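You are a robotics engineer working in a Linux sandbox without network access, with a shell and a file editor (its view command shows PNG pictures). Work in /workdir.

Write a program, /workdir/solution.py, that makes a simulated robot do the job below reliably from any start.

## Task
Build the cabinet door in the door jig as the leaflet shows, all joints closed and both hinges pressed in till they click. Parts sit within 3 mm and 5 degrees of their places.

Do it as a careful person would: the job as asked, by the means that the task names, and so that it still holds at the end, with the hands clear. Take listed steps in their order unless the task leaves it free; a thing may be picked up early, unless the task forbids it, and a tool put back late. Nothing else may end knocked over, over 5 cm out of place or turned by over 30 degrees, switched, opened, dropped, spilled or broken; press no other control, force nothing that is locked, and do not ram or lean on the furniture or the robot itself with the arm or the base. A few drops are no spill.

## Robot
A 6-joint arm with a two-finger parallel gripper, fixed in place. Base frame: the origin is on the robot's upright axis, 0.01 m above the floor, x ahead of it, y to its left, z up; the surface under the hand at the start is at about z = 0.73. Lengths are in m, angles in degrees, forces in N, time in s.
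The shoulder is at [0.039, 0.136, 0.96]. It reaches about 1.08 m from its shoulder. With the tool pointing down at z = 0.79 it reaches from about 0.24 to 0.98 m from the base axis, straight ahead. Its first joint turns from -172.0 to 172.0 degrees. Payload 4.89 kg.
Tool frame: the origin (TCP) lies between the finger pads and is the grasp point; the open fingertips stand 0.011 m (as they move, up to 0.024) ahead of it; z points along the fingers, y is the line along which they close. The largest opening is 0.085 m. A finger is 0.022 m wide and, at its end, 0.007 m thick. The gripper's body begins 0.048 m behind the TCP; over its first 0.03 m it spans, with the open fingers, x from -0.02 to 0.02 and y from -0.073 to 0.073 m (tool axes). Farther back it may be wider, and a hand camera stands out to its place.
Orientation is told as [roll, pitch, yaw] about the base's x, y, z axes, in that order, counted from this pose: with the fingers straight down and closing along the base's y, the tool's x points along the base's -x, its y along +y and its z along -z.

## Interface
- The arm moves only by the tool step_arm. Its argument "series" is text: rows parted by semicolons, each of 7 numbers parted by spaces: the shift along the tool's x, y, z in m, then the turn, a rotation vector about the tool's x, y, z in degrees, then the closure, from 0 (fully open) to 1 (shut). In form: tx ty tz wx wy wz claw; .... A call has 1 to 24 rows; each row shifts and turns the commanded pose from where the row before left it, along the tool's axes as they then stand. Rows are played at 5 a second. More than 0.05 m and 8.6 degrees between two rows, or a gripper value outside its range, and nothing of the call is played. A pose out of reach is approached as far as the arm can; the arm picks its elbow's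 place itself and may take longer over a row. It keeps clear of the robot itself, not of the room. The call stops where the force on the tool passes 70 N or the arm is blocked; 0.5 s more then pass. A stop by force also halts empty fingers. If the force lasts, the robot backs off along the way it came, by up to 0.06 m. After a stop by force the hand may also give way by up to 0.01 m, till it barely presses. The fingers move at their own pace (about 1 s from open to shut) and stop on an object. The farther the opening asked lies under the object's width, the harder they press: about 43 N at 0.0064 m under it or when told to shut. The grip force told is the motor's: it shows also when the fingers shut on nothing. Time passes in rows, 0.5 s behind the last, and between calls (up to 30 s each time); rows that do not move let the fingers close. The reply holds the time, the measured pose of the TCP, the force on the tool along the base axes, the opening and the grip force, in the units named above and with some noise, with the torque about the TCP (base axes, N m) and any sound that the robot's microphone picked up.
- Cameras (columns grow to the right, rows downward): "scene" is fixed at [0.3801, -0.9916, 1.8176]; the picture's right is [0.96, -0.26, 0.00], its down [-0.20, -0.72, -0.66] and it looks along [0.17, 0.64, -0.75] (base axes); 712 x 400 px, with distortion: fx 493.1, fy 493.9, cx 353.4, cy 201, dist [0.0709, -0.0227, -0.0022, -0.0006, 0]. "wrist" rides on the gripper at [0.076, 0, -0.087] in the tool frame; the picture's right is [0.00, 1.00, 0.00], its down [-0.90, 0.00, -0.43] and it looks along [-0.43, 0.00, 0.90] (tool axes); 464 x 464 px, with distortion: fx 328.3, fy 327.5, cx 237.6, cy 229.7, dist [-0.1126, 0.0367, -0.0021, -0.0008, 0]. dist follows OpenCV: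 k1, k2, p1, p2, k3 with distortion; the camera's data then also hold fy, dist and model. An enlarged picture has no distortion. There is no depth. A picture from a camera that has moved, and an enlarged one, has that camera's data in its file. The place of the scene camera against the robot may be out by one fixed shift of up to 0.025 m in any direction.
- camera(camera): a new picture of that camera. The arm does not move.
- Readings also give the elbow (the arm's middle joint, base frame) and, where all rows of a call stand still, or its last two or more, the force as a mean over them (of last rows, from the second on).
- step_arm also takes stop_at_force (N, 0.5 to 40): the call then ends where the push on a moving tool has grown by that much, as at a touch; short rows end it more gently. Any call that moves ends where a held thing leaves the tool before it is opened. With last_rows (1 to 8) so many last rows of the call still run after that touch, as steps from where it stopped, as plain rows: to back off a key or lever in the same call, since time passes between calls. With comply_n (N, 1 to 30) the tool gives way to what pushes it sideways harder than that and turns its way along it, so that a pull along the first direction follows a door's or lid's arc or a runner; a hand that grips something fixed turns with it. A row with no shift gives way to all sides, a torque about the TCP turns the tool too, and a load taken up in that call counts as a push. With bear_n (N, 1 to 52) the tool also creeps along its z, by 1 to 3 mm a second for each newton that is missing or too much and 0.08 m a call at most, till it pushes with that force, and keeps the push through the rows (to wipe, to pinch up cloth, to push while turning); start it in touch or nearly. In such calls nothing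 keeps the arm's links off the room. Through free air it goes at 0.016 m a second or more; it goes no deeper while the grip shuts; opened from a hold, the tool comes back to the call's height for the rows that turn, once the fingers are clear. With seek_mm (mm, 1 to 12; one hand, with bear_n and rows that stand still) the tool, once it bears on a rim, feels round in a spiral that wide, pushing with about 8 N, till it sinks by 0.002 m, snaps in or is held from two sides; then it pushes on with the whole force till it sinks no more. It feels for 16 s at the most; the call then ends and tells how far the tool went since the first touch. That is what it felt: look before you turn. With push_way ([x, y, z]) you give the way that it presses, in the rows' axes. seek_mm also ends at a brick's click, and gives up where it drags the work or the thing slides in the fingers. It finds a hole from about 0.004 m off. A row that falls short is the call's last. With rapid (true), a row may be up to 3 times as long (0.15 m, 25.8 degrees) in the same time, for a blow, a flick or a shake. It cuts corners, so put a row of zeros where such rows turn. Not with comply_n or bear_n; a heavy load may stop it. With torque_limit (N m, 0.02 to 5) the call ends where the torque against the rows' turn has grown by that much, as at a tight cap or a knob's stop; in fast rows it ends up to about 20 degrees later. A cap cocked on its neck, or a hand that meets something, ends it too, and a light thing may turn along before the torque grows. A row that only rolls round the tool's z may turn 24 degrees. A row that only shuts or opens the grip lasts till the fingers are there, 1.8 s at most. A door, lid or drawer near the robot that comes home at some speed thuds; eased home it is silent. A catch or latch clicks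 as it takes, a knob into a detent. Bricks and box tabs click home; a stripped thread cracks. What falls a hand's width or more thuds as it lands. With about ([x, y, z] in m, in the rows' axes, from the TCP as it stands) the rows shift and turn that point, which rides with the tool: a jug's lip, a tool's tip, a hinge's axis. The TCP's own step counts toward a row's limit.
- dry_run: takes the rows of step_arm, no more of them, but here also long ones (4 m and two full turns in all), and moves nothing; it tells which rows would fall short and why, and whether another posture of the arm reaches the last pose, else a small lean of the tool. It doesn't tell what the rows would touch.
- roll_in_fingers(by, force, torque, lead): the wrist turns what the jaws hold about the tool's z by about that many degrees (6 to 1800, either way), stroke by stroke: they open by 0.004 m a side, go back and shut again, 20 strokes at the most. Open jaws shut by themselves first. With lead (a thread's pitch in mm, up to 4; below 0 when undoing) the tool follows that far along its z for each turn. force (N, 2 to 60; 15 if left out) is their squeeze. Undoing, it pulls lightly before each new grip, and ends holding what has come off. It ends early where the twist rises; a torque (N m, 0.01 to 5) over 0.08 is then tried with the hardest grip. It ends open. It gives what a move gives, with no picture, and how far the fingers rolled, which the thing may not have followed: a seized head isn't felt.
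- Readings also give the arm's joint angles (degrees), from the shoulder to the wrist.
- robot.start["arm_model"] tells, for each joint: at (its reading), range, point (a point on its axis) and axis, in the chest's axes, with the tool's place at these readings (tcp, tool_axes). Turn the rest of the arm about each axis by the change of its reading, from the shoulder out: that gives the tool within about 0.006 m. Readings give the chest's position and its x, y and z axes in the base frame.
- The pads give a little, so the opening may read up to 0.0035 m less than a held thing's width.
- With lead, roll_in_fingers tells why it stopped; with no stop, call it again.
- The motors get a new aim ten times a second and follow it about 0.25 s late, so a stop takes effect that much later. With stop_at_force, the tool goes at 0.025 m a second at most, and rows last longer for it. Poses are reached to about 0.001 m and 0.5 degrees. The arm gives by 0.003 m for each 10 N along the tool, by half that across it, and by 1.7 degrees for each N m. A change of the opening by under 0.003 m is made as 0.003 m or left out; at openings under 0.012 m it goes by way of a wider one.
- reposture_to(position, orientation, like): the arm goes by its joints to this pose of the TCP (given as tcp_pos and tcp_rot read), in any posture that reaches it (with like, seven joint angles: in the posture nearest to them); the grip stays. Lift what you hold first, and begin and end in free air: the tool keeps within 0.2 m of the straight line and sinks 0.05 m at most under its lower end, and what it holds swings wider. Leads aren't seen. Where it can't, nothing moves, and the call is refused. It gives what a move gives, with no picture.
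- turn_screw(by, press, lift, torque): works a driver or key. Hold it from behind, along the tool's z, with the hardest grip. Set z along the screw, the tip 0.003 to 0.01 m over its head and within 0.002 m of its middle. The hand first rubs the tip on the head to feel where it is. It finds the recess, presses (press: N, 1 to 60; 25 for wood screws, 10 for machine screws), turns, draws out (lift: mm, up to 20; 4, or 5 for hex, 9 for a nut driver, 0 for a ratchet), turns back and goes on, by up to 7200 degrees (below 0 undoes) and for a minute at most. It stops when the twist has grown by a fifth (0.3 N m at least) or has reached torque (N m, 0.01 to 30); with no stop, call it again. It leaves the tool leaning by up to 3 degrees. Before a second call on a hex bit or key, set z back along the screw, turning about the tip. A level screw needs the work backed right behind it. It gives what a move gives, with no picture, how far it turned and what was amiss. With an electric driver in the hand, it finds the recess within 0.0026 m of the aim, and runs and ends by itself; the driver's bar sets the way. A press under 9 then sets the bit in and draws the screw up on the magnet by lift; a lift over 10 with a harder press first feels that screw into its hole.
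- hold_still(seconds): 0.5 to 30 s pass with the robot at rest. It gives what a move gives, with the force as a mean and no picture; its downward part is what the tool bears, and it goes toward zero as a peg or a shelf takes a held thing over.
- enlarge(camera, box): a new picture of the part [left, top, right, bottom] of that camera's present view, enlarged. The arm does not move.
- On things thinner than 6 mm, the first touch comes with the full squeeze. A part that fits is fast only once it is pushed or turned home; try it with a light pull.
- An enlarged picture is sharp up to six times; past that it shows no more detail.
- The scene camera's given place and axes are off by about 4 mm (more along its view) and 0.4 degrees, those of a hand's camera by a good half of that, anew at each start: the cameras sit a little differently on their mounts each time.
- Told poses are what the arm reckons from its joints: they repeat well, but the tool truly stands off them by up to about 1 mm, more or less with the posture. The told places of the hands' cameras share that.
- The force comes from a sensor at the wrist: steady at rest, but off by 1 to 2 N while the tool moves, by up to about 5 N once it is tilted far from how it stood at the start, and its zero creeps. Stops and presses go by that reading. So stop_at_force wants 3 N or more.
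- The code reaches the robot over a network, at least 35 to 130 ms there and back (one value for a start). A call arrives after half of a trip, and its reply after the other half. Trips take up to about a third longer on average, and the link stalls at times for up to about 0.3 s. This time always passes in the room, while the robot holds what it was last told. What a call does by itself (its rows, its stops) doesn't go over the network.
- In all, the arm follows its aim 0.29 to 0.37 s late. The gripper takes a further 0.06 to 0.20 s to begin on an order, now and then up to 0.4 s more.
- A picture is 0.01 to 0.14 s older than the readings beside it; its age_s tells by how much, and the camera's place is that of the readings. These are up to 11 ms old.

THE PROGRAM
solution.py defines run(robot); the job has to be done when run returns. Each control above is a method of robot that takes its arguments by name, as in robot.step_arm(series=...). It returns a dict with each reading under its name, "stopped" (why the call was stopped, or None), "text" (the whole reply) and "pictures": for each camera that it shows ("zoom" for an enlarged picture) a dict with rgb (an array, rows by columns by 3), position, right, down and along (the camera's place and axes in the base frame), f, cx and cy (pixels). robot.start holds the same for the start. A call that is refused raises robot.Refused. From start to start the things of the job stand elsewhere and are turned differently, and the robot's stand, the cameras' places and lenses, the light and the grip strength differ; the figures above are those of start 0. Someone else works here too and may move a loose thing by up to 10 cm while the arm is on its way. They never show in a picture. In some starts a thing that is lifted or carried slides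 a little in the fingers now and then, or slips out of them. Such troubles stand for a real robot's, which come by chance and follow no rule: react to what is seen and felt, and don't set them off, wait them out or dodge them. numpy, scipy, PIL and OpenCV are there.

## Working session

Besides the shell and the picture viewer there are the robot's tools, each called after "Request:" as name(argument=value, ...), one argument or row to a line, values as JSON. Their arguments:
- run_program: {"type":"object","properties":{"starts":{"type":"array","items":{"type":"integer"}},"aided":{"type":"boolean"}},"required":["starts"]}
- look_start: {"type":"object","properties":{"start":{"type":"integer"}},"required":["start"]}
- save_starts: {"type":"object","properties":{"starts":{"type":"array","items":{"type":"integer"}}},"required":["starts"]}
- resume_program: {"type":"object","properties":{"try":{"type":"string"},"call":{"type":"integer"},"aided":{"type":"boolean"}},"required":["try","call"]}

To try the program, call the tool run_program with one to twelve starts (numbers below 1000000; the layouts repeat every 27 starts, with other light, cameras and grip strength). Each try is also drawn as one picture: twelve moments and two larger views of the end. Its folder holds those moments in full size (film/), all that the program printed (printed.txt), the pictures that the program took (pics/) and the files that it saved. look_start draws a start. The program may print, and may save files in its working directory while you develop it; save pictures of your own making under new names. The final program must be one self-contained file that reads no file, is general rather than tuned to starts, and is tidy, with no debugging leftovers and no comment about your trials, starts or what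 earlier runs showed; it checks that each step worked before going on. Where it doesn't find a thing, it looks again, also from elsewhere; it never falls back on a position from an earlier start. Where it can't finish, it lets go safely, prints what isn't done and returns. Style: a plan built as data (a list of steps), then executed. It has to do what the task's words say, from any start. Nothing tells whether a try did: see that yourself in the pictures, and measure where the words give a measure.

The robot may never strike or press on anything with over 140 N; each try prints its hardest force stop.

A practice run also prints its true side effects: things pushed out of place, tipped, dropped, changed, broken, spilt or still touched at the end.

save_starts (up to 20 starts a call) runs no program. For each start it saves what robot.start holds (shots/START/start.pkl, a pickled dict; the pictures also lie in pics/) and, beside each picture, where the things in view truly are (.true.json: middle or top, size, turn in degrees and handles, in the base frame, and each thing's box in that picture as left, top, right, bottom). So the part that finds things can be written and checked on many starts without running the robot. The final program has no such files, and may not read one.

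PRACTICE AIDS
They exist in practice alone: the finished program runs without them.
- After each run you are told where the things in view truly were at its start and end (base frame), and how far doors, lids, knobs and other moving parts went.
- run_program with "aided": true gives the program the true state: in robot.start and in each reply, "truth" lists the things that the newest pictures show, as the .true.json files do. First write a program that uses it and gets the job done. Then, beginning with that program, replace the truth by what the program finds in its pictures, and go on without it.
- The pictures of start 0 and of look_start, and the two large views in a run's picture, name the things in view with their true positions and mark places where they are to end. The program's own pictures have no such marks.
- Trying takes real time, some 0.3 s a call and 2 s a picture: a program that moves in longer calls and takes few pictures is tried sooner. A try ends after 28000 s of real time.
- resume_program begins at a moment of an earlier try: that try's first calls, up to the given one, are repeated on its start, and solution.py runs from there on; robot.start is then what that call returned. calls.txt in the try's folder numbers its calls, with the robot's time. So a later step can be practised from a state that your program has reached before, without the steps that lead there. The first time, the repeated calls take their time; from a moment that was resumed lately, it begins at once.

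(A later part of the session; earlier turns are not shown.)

Request:
run_program(
  starts=[0,1,2,3,4,5,6,7,8,9,10,11],
  aided=true,
)

```text
start 0: the program ran to its end; ended at 56 s after 37 calls; force stops 0; side effects: none; picture: runs/010_start0/film.png
truly, at the start (base frame, m): plain stile middle [0.677, -0.087, 0.755], turned -90.0 degrees; end rail middle [0.8, 0.35, 0.74], turned 81.0 degrees; end rail middle [0.872, 0.219, 0.74], turned 16.0 degrees; center rail middle [0.581, 0.094, 0.75], turned -166.0 degrees; door slat middle [0.554, -0.495, 0.76], turned -84.0 degrees; door slat middle [0.59, -0.492, 0.76], turned -84.0 degrees; door slat middle [0.626, -0.489, 0.76], turned -84.0 degrees; door slat middle [0.662, -0.483, 0.76], turned -84.0 degrees; door slat middle [0.698, -0.482, 0.76], turned -84.0 degrees; door slat middle [0.733, -0.474, 0.76], turned -84.0 degrees; door slat middle [0.769, -0.473, 0.76], turned -84.0 degrees; door slat middle [0.805, -0.471, 0.76], turned -84.0 degrees; hinge stile middle [0.582, -0.076, 0.74], turned -76.0 degrees; cup hinge middle [0.544, 0.377, 0.74], turned 21.0 degrees; cup hinge middle [0.65, 0.367, 0.74], turned 50.0 degrees; rail block middle [0.731, 0.209, 0.746], turned -78.0 degrees
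truly, at the end (base frame, m): plain stile middle [0.677, -0.087, 0.755], turned -90.0 degrees; end rail middle [0.8, 0.35, 0.74], turned 81.0 degrees; end rail middle [0.872, 0.219, 0.74], turned 16.0 degrees; center rail middle [0.581, 0.094, 0.75], turned -166.0 degrees; door slat middle [0.554, -0.495, 0.76], turned -84.0 degrees; door slat middle [0.59, -0.492, 0.76], turned -84.0 degrees; door slat middle [0.626, -0.489, 0.76], turned -84.0 degrees; door slat middle [0.662, -0.483, 0.76], turned -84.0 degrees; door slat middle [0.698, -0.482, 0.76], turned -84.0 degrees; door slat middle [0.733, -0.474, 0.76], turned -84.0 degrees; door slat middle [0.769, -0.473, 0.76], turned -84.0 degrees; door slat middle [0.805, -0.471, 0.76], turned -84.0 degrees; hinge stile middle [0.582, -0.076, 0.74], turned -76.0 degrees; cup hinge middle [0.544, 0.377, 0.74], turned 21.0 degrees; cup hinge middle [0.65, 0.367, 0.74], turned 50.0 degrees; door leaflet middle [1.067, -0.007, 0.863], turned -81.0 degrees

start 1: the program ran to its end; ended at 56 s after 37 calls; force stops 0; side effects: none; picture: runs/010_start1/film.png
truly, at the start (base frame, m): plain stile middle [0.644, -0.046, 0.755], turned -84.0 degrees; end rail middle [0.513, 0.39, 0.74], turned 9.0 degrees; end rail middle [0.832, -0.045, 0.748], turned 133.0 degrees; center rail middle [0.684, -0.032, 0.74], turned -175.0 degrees; door slat middle [0.595, -0.364, 0.76], turned -90.0 degrees; door slat middle [0.631, -0.365, 0.76], turned -90.0 degrees; door slat middle [0.667, -0.366, 0.76], turned -90.0 degrees; door slat middle [0.703, -0.364, 0.76], turned -90.0 degrees; door slat middle [0.739, -0.367, 0.76], turned -90.0 degrees; door slat middle [0.775, -0.363, 0.76], turned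 -90.0 degrees; door slat middle [0.811, -0.366, 0.76], turned -90.0 degrees; door slat middle [0.847, -0.368, 0.76], turned -90.0 degrees; hinge stile middle [0.531, -0.039, 0.74], turned -85.0 degrees; cup hinge middle [0.517, 0.285, 0.74], turned -105.0 degrees; cup hinge middle [0.811, 0.358, 0.74], turned 32.0 degrees; rail block middle [0.668, 0.23, 0.746], turned -90.0 degrees
truly, at the end (base frame, m): plain stile middle [0.644, -0.046, 0.755], turned -84.0 degrees; end rail middle [0.513, 0.39, 0.74], turned 9.0 degrees; end rail middle [0.832, -0.045, 0.748], turned 133.0 degrees; center rail middle [0.684, -0.032, 0.74], turned -175.0 degrees; door slat middle [0.595, -0.364, 0.76], turned -90.0 degrees; door slat middle [0.631, -0.365, 0.76], turned -90.0 degrees; door slat middle [0.667, -0.366, 0.76], turned -90.0 degrees; door slat middle [0.703, -0.364, 0.76], turned -90.0 degrees; door slat middle [0.739, -0.367, 0.76], turned -90.0 degrees; door slat middle [0.775, -0.363, 0.76], turned -90.0 degrees; door slat middle [0.811, -0.366, 0.76], turned -90.0 degrees; door slat middle [0.847, -0.368, 0.76], turned -90.0 degrees; hinge stile middle [0.531, -0.039, 0.74], turned -85.0 degrees; cup hinge middle [0.517, 0.285, 0.74], turned -105.0 degrees; cup hinge middle [0.811, 0.358, 0.74], turned 32.0 degrees; slat block middle [0.721, -0.365, 0.741], turned -90.0 degrees

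start 2: the program ran to its end; ended at 56 s after 37 calls; force stops 0; side effects: none; picture: runs/010_start2/film.png
truly, at the start (base frame, m): plain stile middle [0.671, -0.252, 0.758], turned -94.0 degrees; end rail middle [0.858, 0.201, 0.742], turned 96.0 degrees; end rail middle [0.853, -0.096, 0.749], turned 167.0 degrees; center rail middle [0.911, -0.219, 0.742], turned -32.0 degrees; door slat middle [0.57, -0.558, 0.762], turned -105.0 degrees; door slat middle [0.605, -0.569, 0.762], turned -105.0 degrees; door slat middle [0.639, -0.579, 0.762], turned -105.0 degrees; door slat middle [0.674, -0.587, 0.762], turned -105.0 degrees; door slat middle [0.708, -0.599, 0.762], turned -105.0 degrees; door slat middle [0.744, -0.604, 0.762], turned -105.0 degrees; door slat middle [0.778, -0.617, 0.762], turned -105.0 degrees; door slat middle [0.812, -0.628, 0.762], turned -105.0 degrees; hinge stile middle [0.568, -0.205, 0.742], turned -97.0 degrees; cup hinge middle [0.719, 0.245, 0.743], turned -66.0 degrees; cup hinge middle [0.939, 0.139, 0.743], turned 2.0 degrees; rail block middle [0.747, 0.051, 0.749], turned -95.0 degrees
truly, at the end (base frame, m): plain stile middle [0.671, -0.252, 0.758], turned -94.0 degrees; end rail middle [0.858, 0.201, 0.742], turned 96.0 degrees; end rail middle [0.853, -0.096, 0.749], turned 167.0 degrees; center rail middle [0.911, -0.219, 0.742], turned -32.0 degrees; door slat middle [0.57, -0.558, 0.762], turned -105.0 degrees; door slat middle [0.605, -0.569, 0.762], turned -105.0 degrees; door slat middle [0.639, -0.579, 0.762], turned -105.0 degrees; door slat middle [0.674, -0.587, 0.762], turned -105.0 degrees; door slat middle [0.708, -0.599, 0.762], turned -105.0 degrees; door slat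 middle [0.744, -0.604, 0.762], turned -105.0 degrees; door slat middle [0.778, -0.617, 0.762], turned -105.0 degrees; door slat middle [0.812, -0.628, 0.762], turned -105.0 degrees; hinge stile middle [0.568, -0.205, 0.742], turned -97.0 degrees; cup hinge middle [0.719, 0.245, 0.743], turned -66.0 degrees; cup hinge middle [0.939, 0.139, 0.743], turned 2.0 degrees; rail block middle [0.747, 0.051, 0.749], turned -95.0 degrees

start 3: the program ran to its end; ended at 52 s after 37 calls; force stops 0; side effects: none; picture: runs/010_start3/film.png
truly, at the start (base frame, m): plain stile middle [0.599, -0.103, 0.774], turned -87.0 degrees; end rail middle [0.719, -0.079, 0.771], turned 155.0 degrees; end rail middle [0.606, 0.428, 0.759], turned 74.0 degrees; center rail middle [0.837, 0.208, 0.759], turned 163.0 degrees; door slat middle [0.662, -0.424, 0.779], turned -95.0 degrees; door slat middle [0.698, -0.428, 0.779], turned -95.0 degrees; door slat middle [0.734, -0.432, 0.779], turned -95.0 degrees; door slat middle [0.77, -0.433, 0.779], turned -95.0 degrees; door slat middle [0.805, -0.439, 0.779], turned -95.0 degrees; door slat middle [0.842, -0.437, 0.779], turned -95.0 degrees; door slat middle [0.877, -0.444, 0.779], turned -95.0 degrees; door slat middle [0.913, -0.448, 0.779], turned -95.0 degrees; hinge stile middle [0.525, -0.02, 0.759], turned -84.0 degrees; cup hinge middle [0.479, 0.267, 0.759], turned 7.0 degrees; cup hinge middle [0.716, 0.313, 0.759], turned 16.0 degrees; rail block middle [0.66, 0.221, 0.765], turned -85.0 degrees
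truly, at the end (base frame, m): plain stile middle [0.599, -0.103, 0.774], turned -87.0 degrees; end rail middle [0.719, -0.079, 0.771], turned 155.0 degrees; end rail middle [0.606, 0.428, 0.759], turned 74.0 degrees; center rail middle [0.837, 0.208, 0.759], turned 163.0 degrees; door slat middle [0.662, -0.424, 0.779], turned -95.0 degrees; door slat middle [0.698, -0.428, 0.779], turned -95.0 degrees; door slat middle [0.734, -0.432, 0.779], turned -95.0 degrees; door slat middle [0.77, -0.433, 0.779], turned -95.0 degrees; door slat middle [0.805, -0.439, 0.779], turned -95.0 degrees; door slat middle [0.842, -0.437, 0.779], turned -95.0 degrees; door slat middle [0.877, -0.444, 0.779], turned -95.0 degrees; door slat middle [0.913, -0.448, 0.779], turned -95.0 degrees; hinge stile middle [0.525, -0.02, 0.759], turned -84.0 degrees; cup hinge middle [0.479, 0.267, 0.759], turned 7.0 degrees; cup hinge middle [0.716, 0.313, 0.759], turned 16.0 degrees; door leaflet middle [1.064, -0.022, 0.882], turned -84.0 degrees

start 4: the program ran to its end; ended at 56 s after 37 calls; force stops 0; side effects: none; picture: runs/010_start4/film.png
truly, at the start (base frame, m): plain stile middle [0.705, -0.205, 0.76], turned -84.0 degrees; end rail middle [0.927, -0.008, 0.745], turned 152.0 degrees; end rail middle [0.9, -0.173, 0.752], turned 83.0 degrees; center rail middle [0.741, -0.169, 0.752], turned 9.0 degrees; door slat middle [0.682, -0.513, 0.765], turned -88.0 degrees; door slat middle [0.718, -0.513, 0.765], turned -88.0 degrees; door slat middle [0.754, -0.512, 0.765], turned -88.0 degrees; door slat middle [0.79, -0.509, 0.765], turned -88.0 degrees; door slat middle [0.826, -0.511, 0.765], turned -88.0 degrees; door slat middle [0.862, -0.505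, 0.765], turned -88.0 degrees; door slat middle [0.898, -0.507, 0.765], turned -88.0 degrees; door slat middle [0.934, -0.508, 0.765], turned -88.0 degrees; hinge stile middle [0.598, -0.22, 0.745], turned 90.0 degrees; cup hinge middle [0.747, 0.24, 0.745], turned -159.0 degrees; cup hinge middle [0.599, 0.056, 0.745], turned 20.0 degrees
truly, at the end (base frame, m): plain stile middle [0.705, -0.205, 0.76], turned -84.0 degrees; end rail middle [0.927, -0.008, 0.745], turned 152.0 degrees; end rail middle [0.9, -0.173, 0.752], turned 83.0 degrees; center rail middle [0.741, -0.169, 0.752], turned 9.0 degrees; door slat middle [0.682, -0.513, 0.765], turned -88.0 degrees; door slat middle [0.718, -0.513, 0.765], turned -88.0 degrees; door slat middle [0.754, -0.512, 0.765], turned -88.0 degrees; door slat middle [0.79, -0.509, 0.765], turned -88.0 degrees; door slat middle [0.826, -0.511, 0.765], turned -88.0 degrees; door slat middle [0.862, -0.505, 0.765], turned -88.0 degrees; door slat middle [0.898, -0.507, 0.765], turned -88.0 degrees; door slat middle [0.934, -0.508, 0.765], turned -88.0 degrees; hinge stile middle [0.598, -0.22, 0.745], turned 90.0 degrees; cup hinge middle [0.747, 0.24, 0.745], turned -159.0 degrees; cup hinge middle [0.599, 0.056, 0.745], turned 20.0 degrees; rail block middle [0.797, 0.088, 0.751], turned -100.0 degrees

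start 5: the program ran to its end; ended at 53 s after 37 calls; force stops 0; side effects: none; picture: runs/010_start5/film.png
truly, at the start (base frame, m): plain stile middle [0.747, -0.165, 0.759], turned 100.0 degrees; end rail middle [0.903, -0.098, 0.752], turned -62.0 degrees; end rail middle [0.752, 0.027, 0.759], turned -169.0 degrees; center rail middle [0.805, 0.351, 0.743], turned -13.0 degrees; door slat middle [0.624, -0.439, 0.764], turned -93.0 degrees; door slat middle [0.66, -0.442, 0.764], turned -93.0 degrees; door slat middle [0.696, -0.445, 0.764], turned -93.0 degrees; door slat middle [0.732, -0.445, 0.764], turned -93.0 degrees; door slat middle [0.768, -0.45, 0.764], turned -93.0 degrees; door slat middle [0.804, -0.448, 0.764], turned -93.0 degrees; door slat middle [0.84, -0.454, 0.764], turned -93.0 degrees; door slat middle [0.876, -0.458, 0.764], turned -93.0 degrees; hinge stile middle [0.642, -0.148, 0.743], turned -88.0 degrees; cup hinge middle [0.879, 0.341, 0.744], turned 127.0 degrees; cup hinge middle [0.646, 0.392, 0.744], turned 16.0 degrees
truly, at the end (base frame, m): plain stile middle [0.747, -0.165, 0.759], turned 100.0 degrees; end rail middle [0.903, -0.098, 0.752], turned -62.0 degrees; end rail middle [0.752, 0.027, 0.759], turned -169.0 degrees; center rail middle [0.805, 0.351, 0.743], turned -13.0 degrees; door slat middle [0.624, -0.439, 0.764], turned -93.0 degrees; door slat middle [0.66, -0.442, 0.764], turned -93.0 degrees; door slat middle [0.696, -0.445, 0.764], turned -93.0 degrees; door slat middle [0.732, -0.445, 0.764], turned -93.0 degrees; door slat middle [0.768, -0.45, 0.764], turned -93.0 degrees; door slat middle [0.804, -0.448, 0.764], turned -93.0 degrees; door slat middle [0.84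, -0.454, 0.764], turned -93.0 degrees; door slat middle [0.876, -0.458, 0.764], turned -93.0 degrees; hinge stile middle [0.642, -0.148, 0.743], turned -88.0 degrees; cup hinge middle [0.879, 0.341, 0.744], turned 127.0 degrees; cup hinge middle [0.646, 0.392, 0.744], turned 16.0 degrees; rail block middle [0.781, 0.182, 0.75], turned -86.0 degrees

start 6: the program ran to its end; ended at 55 s after 37 calls; force stops 0; side effects: none; picture: runs/010_start6/film.png
truly, at the start (base frame, m): plain stile middle [0.671, -0.247, 0.761], turned 88.0 degrees; end rail middle [0.901, 0.137, 0.745], turned 18.0 degrees; end rail middle [0.783, -0.26, 0.757], turned -78.0 degrees; center rail middle [0.914, -0.164, 0.745], turned -141.0 degrees; door slat middle [0.576, -0.567, 0.766], turned -101.0 degrees; door slat middle [0.611, -0.576, 0.766], turned -101.0 degrees; door slat middle [0.646, -0.584, 0.766], turned -101.0 degrees; door slat middle [0.682, -0.589, 0.766], turned -101.0 degrees; door slat middle [0.717, -0.599, 0.766], turned -101.0 degrees; door slat middle [0.753, -0.601, 0.766], turned -101.0 degrees; door slat middle [0.787, -0.612, 0.766], turned -101.0 degrees; door slat middle [0.822, -0.621, 0.766], turned -101.0 degrees; hinge stile middle [0.582, -0.209, 0.745], turned -91.0 degrees; cup hinge middle [0.591, 0.181, 0.746], turned 16.0 degrees; cup hinge middle [0.706, 0.257, 0.746], turned -63.0 degrees
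truly, at the end (base frame, m): plain stile middle [0.671, -0.247, 0.761], turned 88.0 degrees; end rail middle [0.901, 0.137, 0.745], turned 18.0 degrees; end rail middle [0.783, -0.26, 0.757], turned -78.0 degrees; center rail middle [0.914, -0.164, 0.745], turned -141.0 degrees; door slat middle [0.576, -0.567, 0.766], turned -101.0 degrees; door slat middle [0.611, -0.576, 0.766], turned -101.0 degrees; door slat middle [0.646, -0.584, 0.766], turned -101.0 degrees; door slat middle [0.682, -0.589, 0.766], turned -101.0 degrees; door slat middle [0.717, -0.599, 0.766], turned -101.0 degrees; door slat middle [0.753, -0.601, 0.766], turned -101.0 degrees; door slat middle [0.787, -0.612, 0.766], turned -101.0 degrees; door slat middle [0.822, -0.621, 0.766], turned -101.0 degrees; hinge stile middle [0.582, -0.209, 0.745], turned -91.0 degrees; cup hinge middle [0.591, 0.181, 0.746], turned 16.0 degrees; cup hinge middle [0.706, 0.257, 0.746], turned -63.0 degrees; rail block middle [0.768, 0.041, 0.752], turned -96.0 degrees

start 7: the program ran to its end; ended at 58 s after 38 calls; force stops 0; side effects: none; picture: runs/010_start7/film.png
truly, at the start (base frame, m): plain stile middle [0.771, -0.08, 0.77], turned -82.0 degrees; end rail middle [0.639, 0.235, 0.754], turned 11.0 degrees; end rail middle [0.921, 0.294, 0.754], turned -162.0 degrees; center rail middle [0.727, 0.367, 0.754], turned 88.0 degrees; door slat middle [0.719, -0.424, 0.775], turned -86.0 degrees; door slat middle [0.755, -0.423, 0.775], turned -86.0 degrees; door slat middle [0.791, -0.421, 0.775], turned -86.0 degrees; door slat middle [0.827, -0.416, 0.775], turned -86.0 degrees; door slat middle [0.863, -0.417, 0.775], turned -86.0 degrees; door slat middle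 [0.898, -0.409, 0.775], turned -86.0 degrees; door slat middle [0.935, -0.41, 0.775], turned -86.0 degrees; door slat middle [0.971, -0.409, 0.775], turned -86.0 degrees; hinge stile middle [0.644, -0.082, 0.754], turned -89.0 degrees; cup hinge middle [0.681, 0.426, 0.755], turned 88.0 degrees; cup hinge middle [0.908, 0.116, 0.783], turned 54.0 degrees
truly, at the end (base frame, m): plain stile middle [0.771, -0.08, 0.77], turned -82.0 degrees; end rail middle [0.639, 0.235, 0.754], turned 11.0 degrees; end rail middle [0.921, 0.294, 0.754], turned -162.0 degrees; center rail middle [0.727, 0.367, 0.754], turned 88.0 degrees; door slat middle [0.719, -0.424, 0.775], turned -86.0 degrees; door slat middle [0.755, -0.423, 0.775], turned -86.0 degrees; door slat middle [0.791, -0.421, 0.775], turned -86.0 degrees; door slat middle [0.827, -0.416, 0.775], turned -86.0 degrees; door slat middle [0.863, -0.417, 0.775], turned -86.0 degrees; door slat middle [0.898, -0.409, 0.775], turned -86.0 degrees; door slat middle [0.935, -0.41, 0.775], turned -86.0 degrees; door slat middle [0.971, -0.409, 0.775], turned -86.0 degrees; hinge stile middle [0.644, -0.082, 0.754], turned -89.0 degrees; cup hinge middle [0.681, 0.426, 0.755], turned 88.0 degrees; cup hinge middle [0.908, 0.116, 0.783], turned 54.0 degrees; slat block middle [0.845, -0.416, 0.756], turned -86.0 degrees

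start 8: the program ran to its end; ended at 59 s after 38 calls; force stops 0; side effects: none; picture: runs/010_start8/film.png
truly, at the start (base frame, m): plain stile middle [0.751, -0.147, 0.759], turned -96.0 degrees; end rail middle [0.737, 0.329, 0.744], turned 4.0 degrees; end rail middle [0.912, 0.319, 0.744], turned 26.0 degrees; center rail middle [0.684, 0.077, 0.744], turned 89.0 degrees; door slat middle [0.623, -0.469, 0.764], turned -96.0 degrees; door slat middle [0.659, -0.474, 0.764], turned -96.0 degrees; door slat middle [0.694, -0.479, 0.764], turned -96.0 degrees; door slat middle [0.73, -0.481, 0.764], turned -96.0 degrees; door slat middle [0.766, -0.488, 0.764], turned -96.0 degrees; door slat middle [0.802, -0.487, 0.764], turned -96.0 degrees; door slat middle [0.837, -0.495, 0.764], turned -96.0 degrees; door slat middle [0.873, -0.501, 0.764], turned -96.0 degrees; hinge stile middle [0.647, -0.16, 0.744], turned -86.0 degrees; cup hinge middle [0.805, 0.356, 0.744], turned 99.0 degrees; cup hinge middle [0.68, 0.151, 0.744], turned 175.0 degrees
truly, at the end (base frame, m): plain stile middle [0.751, -0.147, 0.759], turned -96.0 degrees; end rail middle [0.737, 0.329, 0.744], turned 4.0 degrees; end rail middle [0.912, 0.319, 0.744], turned 26.0 degrees; center rail middle [0.684, 0.077, 0.744], turned 89.0 degrees; door slat middle [0.623, -0.469, 0.764], turned -96.0 degrees; door slat middle [0.659, -0.474, 0.764], turned -96.0 degrees; door slat middle [0.694, -0.479, 0.764], turned -96.0 degrees; door slat middle [0.73, -0.481, 0.764], turned -96.0 degrees; door slat middle [0.766, -0.488, 0.764], turned -96.0 degrees; door slat middle [0.802, -0.487, 0.764], turned -96.0 degrees; door slat middle [0.837, -0.495, 0.764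], turned -96.0 degrees; door slat middle [0.873, -0.501, 0.764], turned -96.0 degrees; hinge stile middle [0.647, -0.16, 0.744], turned -86.0 degrees; cup hinge middle [0.805, 0.356, 0.744], turned 99.0 degrees; cup hinge middle [0.68, 0.151, 0.744], turned 175.0 degrees; rail block middle [0.839, 0.145, 0.75], turned -96.0 degrees

start 9: the program ran to its end; ended at 56 s after 37 calls; force stops 0; side effects: none; picture: runs/010_start9/film.png
truly, at the start (base frame, m): plain stile middle [0.601, -0.089, 0.756], turned -90.0 degrees; end rail middle [0.511, 0.282, 0.756], turned 18.0 degrees; end rail middle [0.865, 0.132, 0.74], turned 21.0 degrees; center rail middle [0.575, 0.437, 0.74], turned -67.0 degrees; door slat middle [0.503, -0.507, 0.76], turned -90.0 degrees; door slat middle [0.539, -0.508, 0.76], turned -90.0 degrees; door slat middle [0.575, -0.51, 0.76], turned -90.0 degrees; door slat middle [0.611, -0.508, 0.76], turned -90.0 degrees; door slat middle [0.647, -0.511, 0.76], turned -90.0 degrees; door slat middle [0.683, -0.507, 0.76], turned -90.0 degrees; door slat middle [0.719, -0.511, 0.76], turned -90.0 degrees; door slat middle [0.755, -0.513, 0.76], turned -90.0 degrees; hinge stile middle [0.5, -0.078, 0.74], turned -91.0 degrees; cup hinge middle [0.809, 0.049, 0.741], turned 55.0 degrees; cup hinge middle [0.654, 0.373, 0.741], turned -81.0 degrees; slat block middle [0.629, -0.509, 0.742], turned -90.0 degrees
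truly, at the end (base frame, m): plain stile middle [0.601, -0.089, 0.756], turned -90.0 degrees; end rail middle [0.511, 0.282, 0.756], turned 18.0 degrees; end rail middle [0.865, 0.132, 0.74], turned 21.0 degrees; center rail middle [0.575, 0.437, 0.74], turned -67.0 degrees; door slat middle [0.503, -0.507, 0.76], turned -90.0 degrees; door slat middle [0.539, -0.508, 0.76], turned -90.0 degrees; door slat middle [0.575, -0.51, 0.76], turned -90.0 degrees; door slat middle [0.611, -0.508, 0.76], turned -90.0 degrees; door slat middle [0.647, -0.511, 0.76], turned -90.0 degrees; door slat middle [0.683, -0.507, 0.76], turned -90.0 degrees; door slat middle [0.719, -0.511, 0.76], turned -90.0 degrees; door slat middle [0.755, -0.513, 0.76], turned -90.0 degrees; hinge stile middle [0.5, -0.078, 0.74], turned -91.0 degrees; cup hinge middle [0.809, 0.049, 0.741], turned 55.0 degrees; cup hinge middle [0.654, 0.373, 0.741], turned -81.0 degrees; door leaflet middle [0.997, -0.101, 0.863], turned -95.0 degrees

start 10: the program ran to its end; ended at 58 s after 38 calls; force stops 0; side effects: none; picture: runs/010_start10/film.png
truly, at the start (base frame, m): plain stile middle [0.69, -0.111, 0.768], turned -94.0 degrees; end rail middle [0.607, 0.299, 0.753], turned -121.0 degrees; end rail middle [0.895, -0.076, 0.76], turned 140.0 degrees; center rail middle [0.805, -0.079, 0.765], turned 121.0 degrees; door slat middle [0.577, -0.438, 0.773], turned -94.0 degrees; door slat middle [0.613, -0.442, 0.773], turned -94.0 degrees; door slat middle [0.649, -0.445, 0.773], turned -94.0 degrees; door slat middle [0.685, -0.445, 0.773], turned -94.0 degrees; door slat middle [0.72, -0.451, 0.773], turned -94.0 degrees; door slat middle [0.757, -0.449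, 0.773], turned -94.0 degrees; door slat middle [0.792, -0.455, 0.773], turned -94.0 degrees; door slat middle [0.828, -0.459, 0.773], turned -94.0 degrees; hinge stile middle [0.605, -0.106, 0.753], turned -94.0 degrees; cup hinge middle [0.667, 0.343, 0.753], turned 88.0 degrees; cup hinge middle [0.836, 0.282, 0.753], turned 129.0 degrees; slat block middle [0.702, -0.448, 0.754], turned -94.0 degrees
truly, at the end (base frame, m): plain stile middle [0.69, -0.111, 0.768], turned -94.0 degrees; end rail middle [0.607, 0.299, 0.753], turned -121.0 degrees; end rail middle [0.895, -0.076, 0.76], turned 140.0 degrees; center rail middle [0.805, -0.079, 0.765], turned 121.0 degrees; door slat middle [0.577, -0.438, 0.773], turned -94.0 degrees; door slat middle [0.613, -0.442, 0.773], turned -94.0 degrees; door slat middle [0.649, -0.445, 0.773], turned -94.0 degrees; door slat middle [0.685, -0.445, 0.773], turned -94.0 degrees; door slat middle [0.72, -0.451, 0.773], turned -94.0 degrees; door slat middle [0.757, -0.449, 0.773], turned -94.0 degrees; door slat middle [0.792, -0.455, 0.773], turned -94.0 degrees; door slat middle [0.828, -0.459, 0.773], turned -94.0 degrees; hinge stile middle [0.605, -0.106, 0.753], turned -94.0 degrees; cup hinge middle [0.667, 0.343, 0.753], turned 88.0 degrees; cup hinge middle [0.836, 0.282, 0.753], turned 129.0 degrees; rail block middle [0.764, 0.184, 0.759], turned -94.0 degrees

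start 11: the program ran to its end; ended at 51 s after 37 calls; force stops 0; side effects: none; picture: runs/010_start11/film.png
truly, at the start (base frame, m): plain stile middle [0.609, 0.025, 0.767], turned -97.0 degrees; end rail middle [0.871, 0.057, 0.752], turned 155.0 degrees; end rail middle [0.83, 0.026, 0.771], turned -147.0 degrees; center rail middle [0.702, -0.015, 0.764], turned -162.0 degrees; door slat middle [0.526, -0.328, 0.772], turned -118.0 degrees; door slat middle [0.557, -0.346, 0.772], turned -118.0 degrees; door slat middle [0.589, -0.364, 0.772], turned -118.0 degrees; door slat middle [0.621, -0.379, 0.772], turned -118.0 degrees; door slat middle [0.651, -0.399, 0.772], turned -118.0 degrees; door slat middle [0.685, -0.412, 0.772], turned -118.0 degrees; door slat middle [0.715, -0.432, 0.772], turned -118.0 degrees; door slat middle [0.746, -0.451, 0.772], turned -118.0 degrees; hinge stile middle [0.535, -0.035, 0.752], turned -94.0 degrees; cup hinge middle [0.549, 0.305, 0.752], turned 155.0 degrees; cup hinge middle [0.629, 0.462, 0.752], turned 41.0 degrees
truly, at the end (base frame, m): plain stile middle [0.609, 0.025, 0.767], turned -97.0 degrees; end rail middle [0.871, 0.057, 0.752], turned 155.0 degrees; end rail middle [0.83, 0.026, 0.771], turned -147.0 degrees; center rail middle [0.702, -0.015, 0.764], turned -162.0 degrees; door slat middle [0.526, -0.328, 0.772], turned -118.0 degrees; door slat middle [0.557, -0.346, 0.772], turned -118.0 degrees; door slat middle [0.589, -0.364, 0.772], turned -118.0 degrees; door slat middle [0.621, -0.379, 0.772], turned -118.0 degrees; door slat middle [0.651, -0.399, 0.772], turned -118.0 degrees; door slat middle [0.685, -0.412, 0.772], turned -118.0 degrees; door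 slat middle [0.715, -0.432, 0.772], turned -118.0 degrees; door slat middle [0.746, -0.451, 0.772], turned -118.0 degrees; hinge stile middle [0.535, -0.035, 0.752], turned -94.0 degrees; cup hinge middle [0.549, 0.305, 0.752], turned 155.0 degrees; cup hinge middle [0.629, 0.462, 0.752], turned 41.0 degrees; slat block middle [0.636, -0.389, 0.753], turned -118.0 degrees
```

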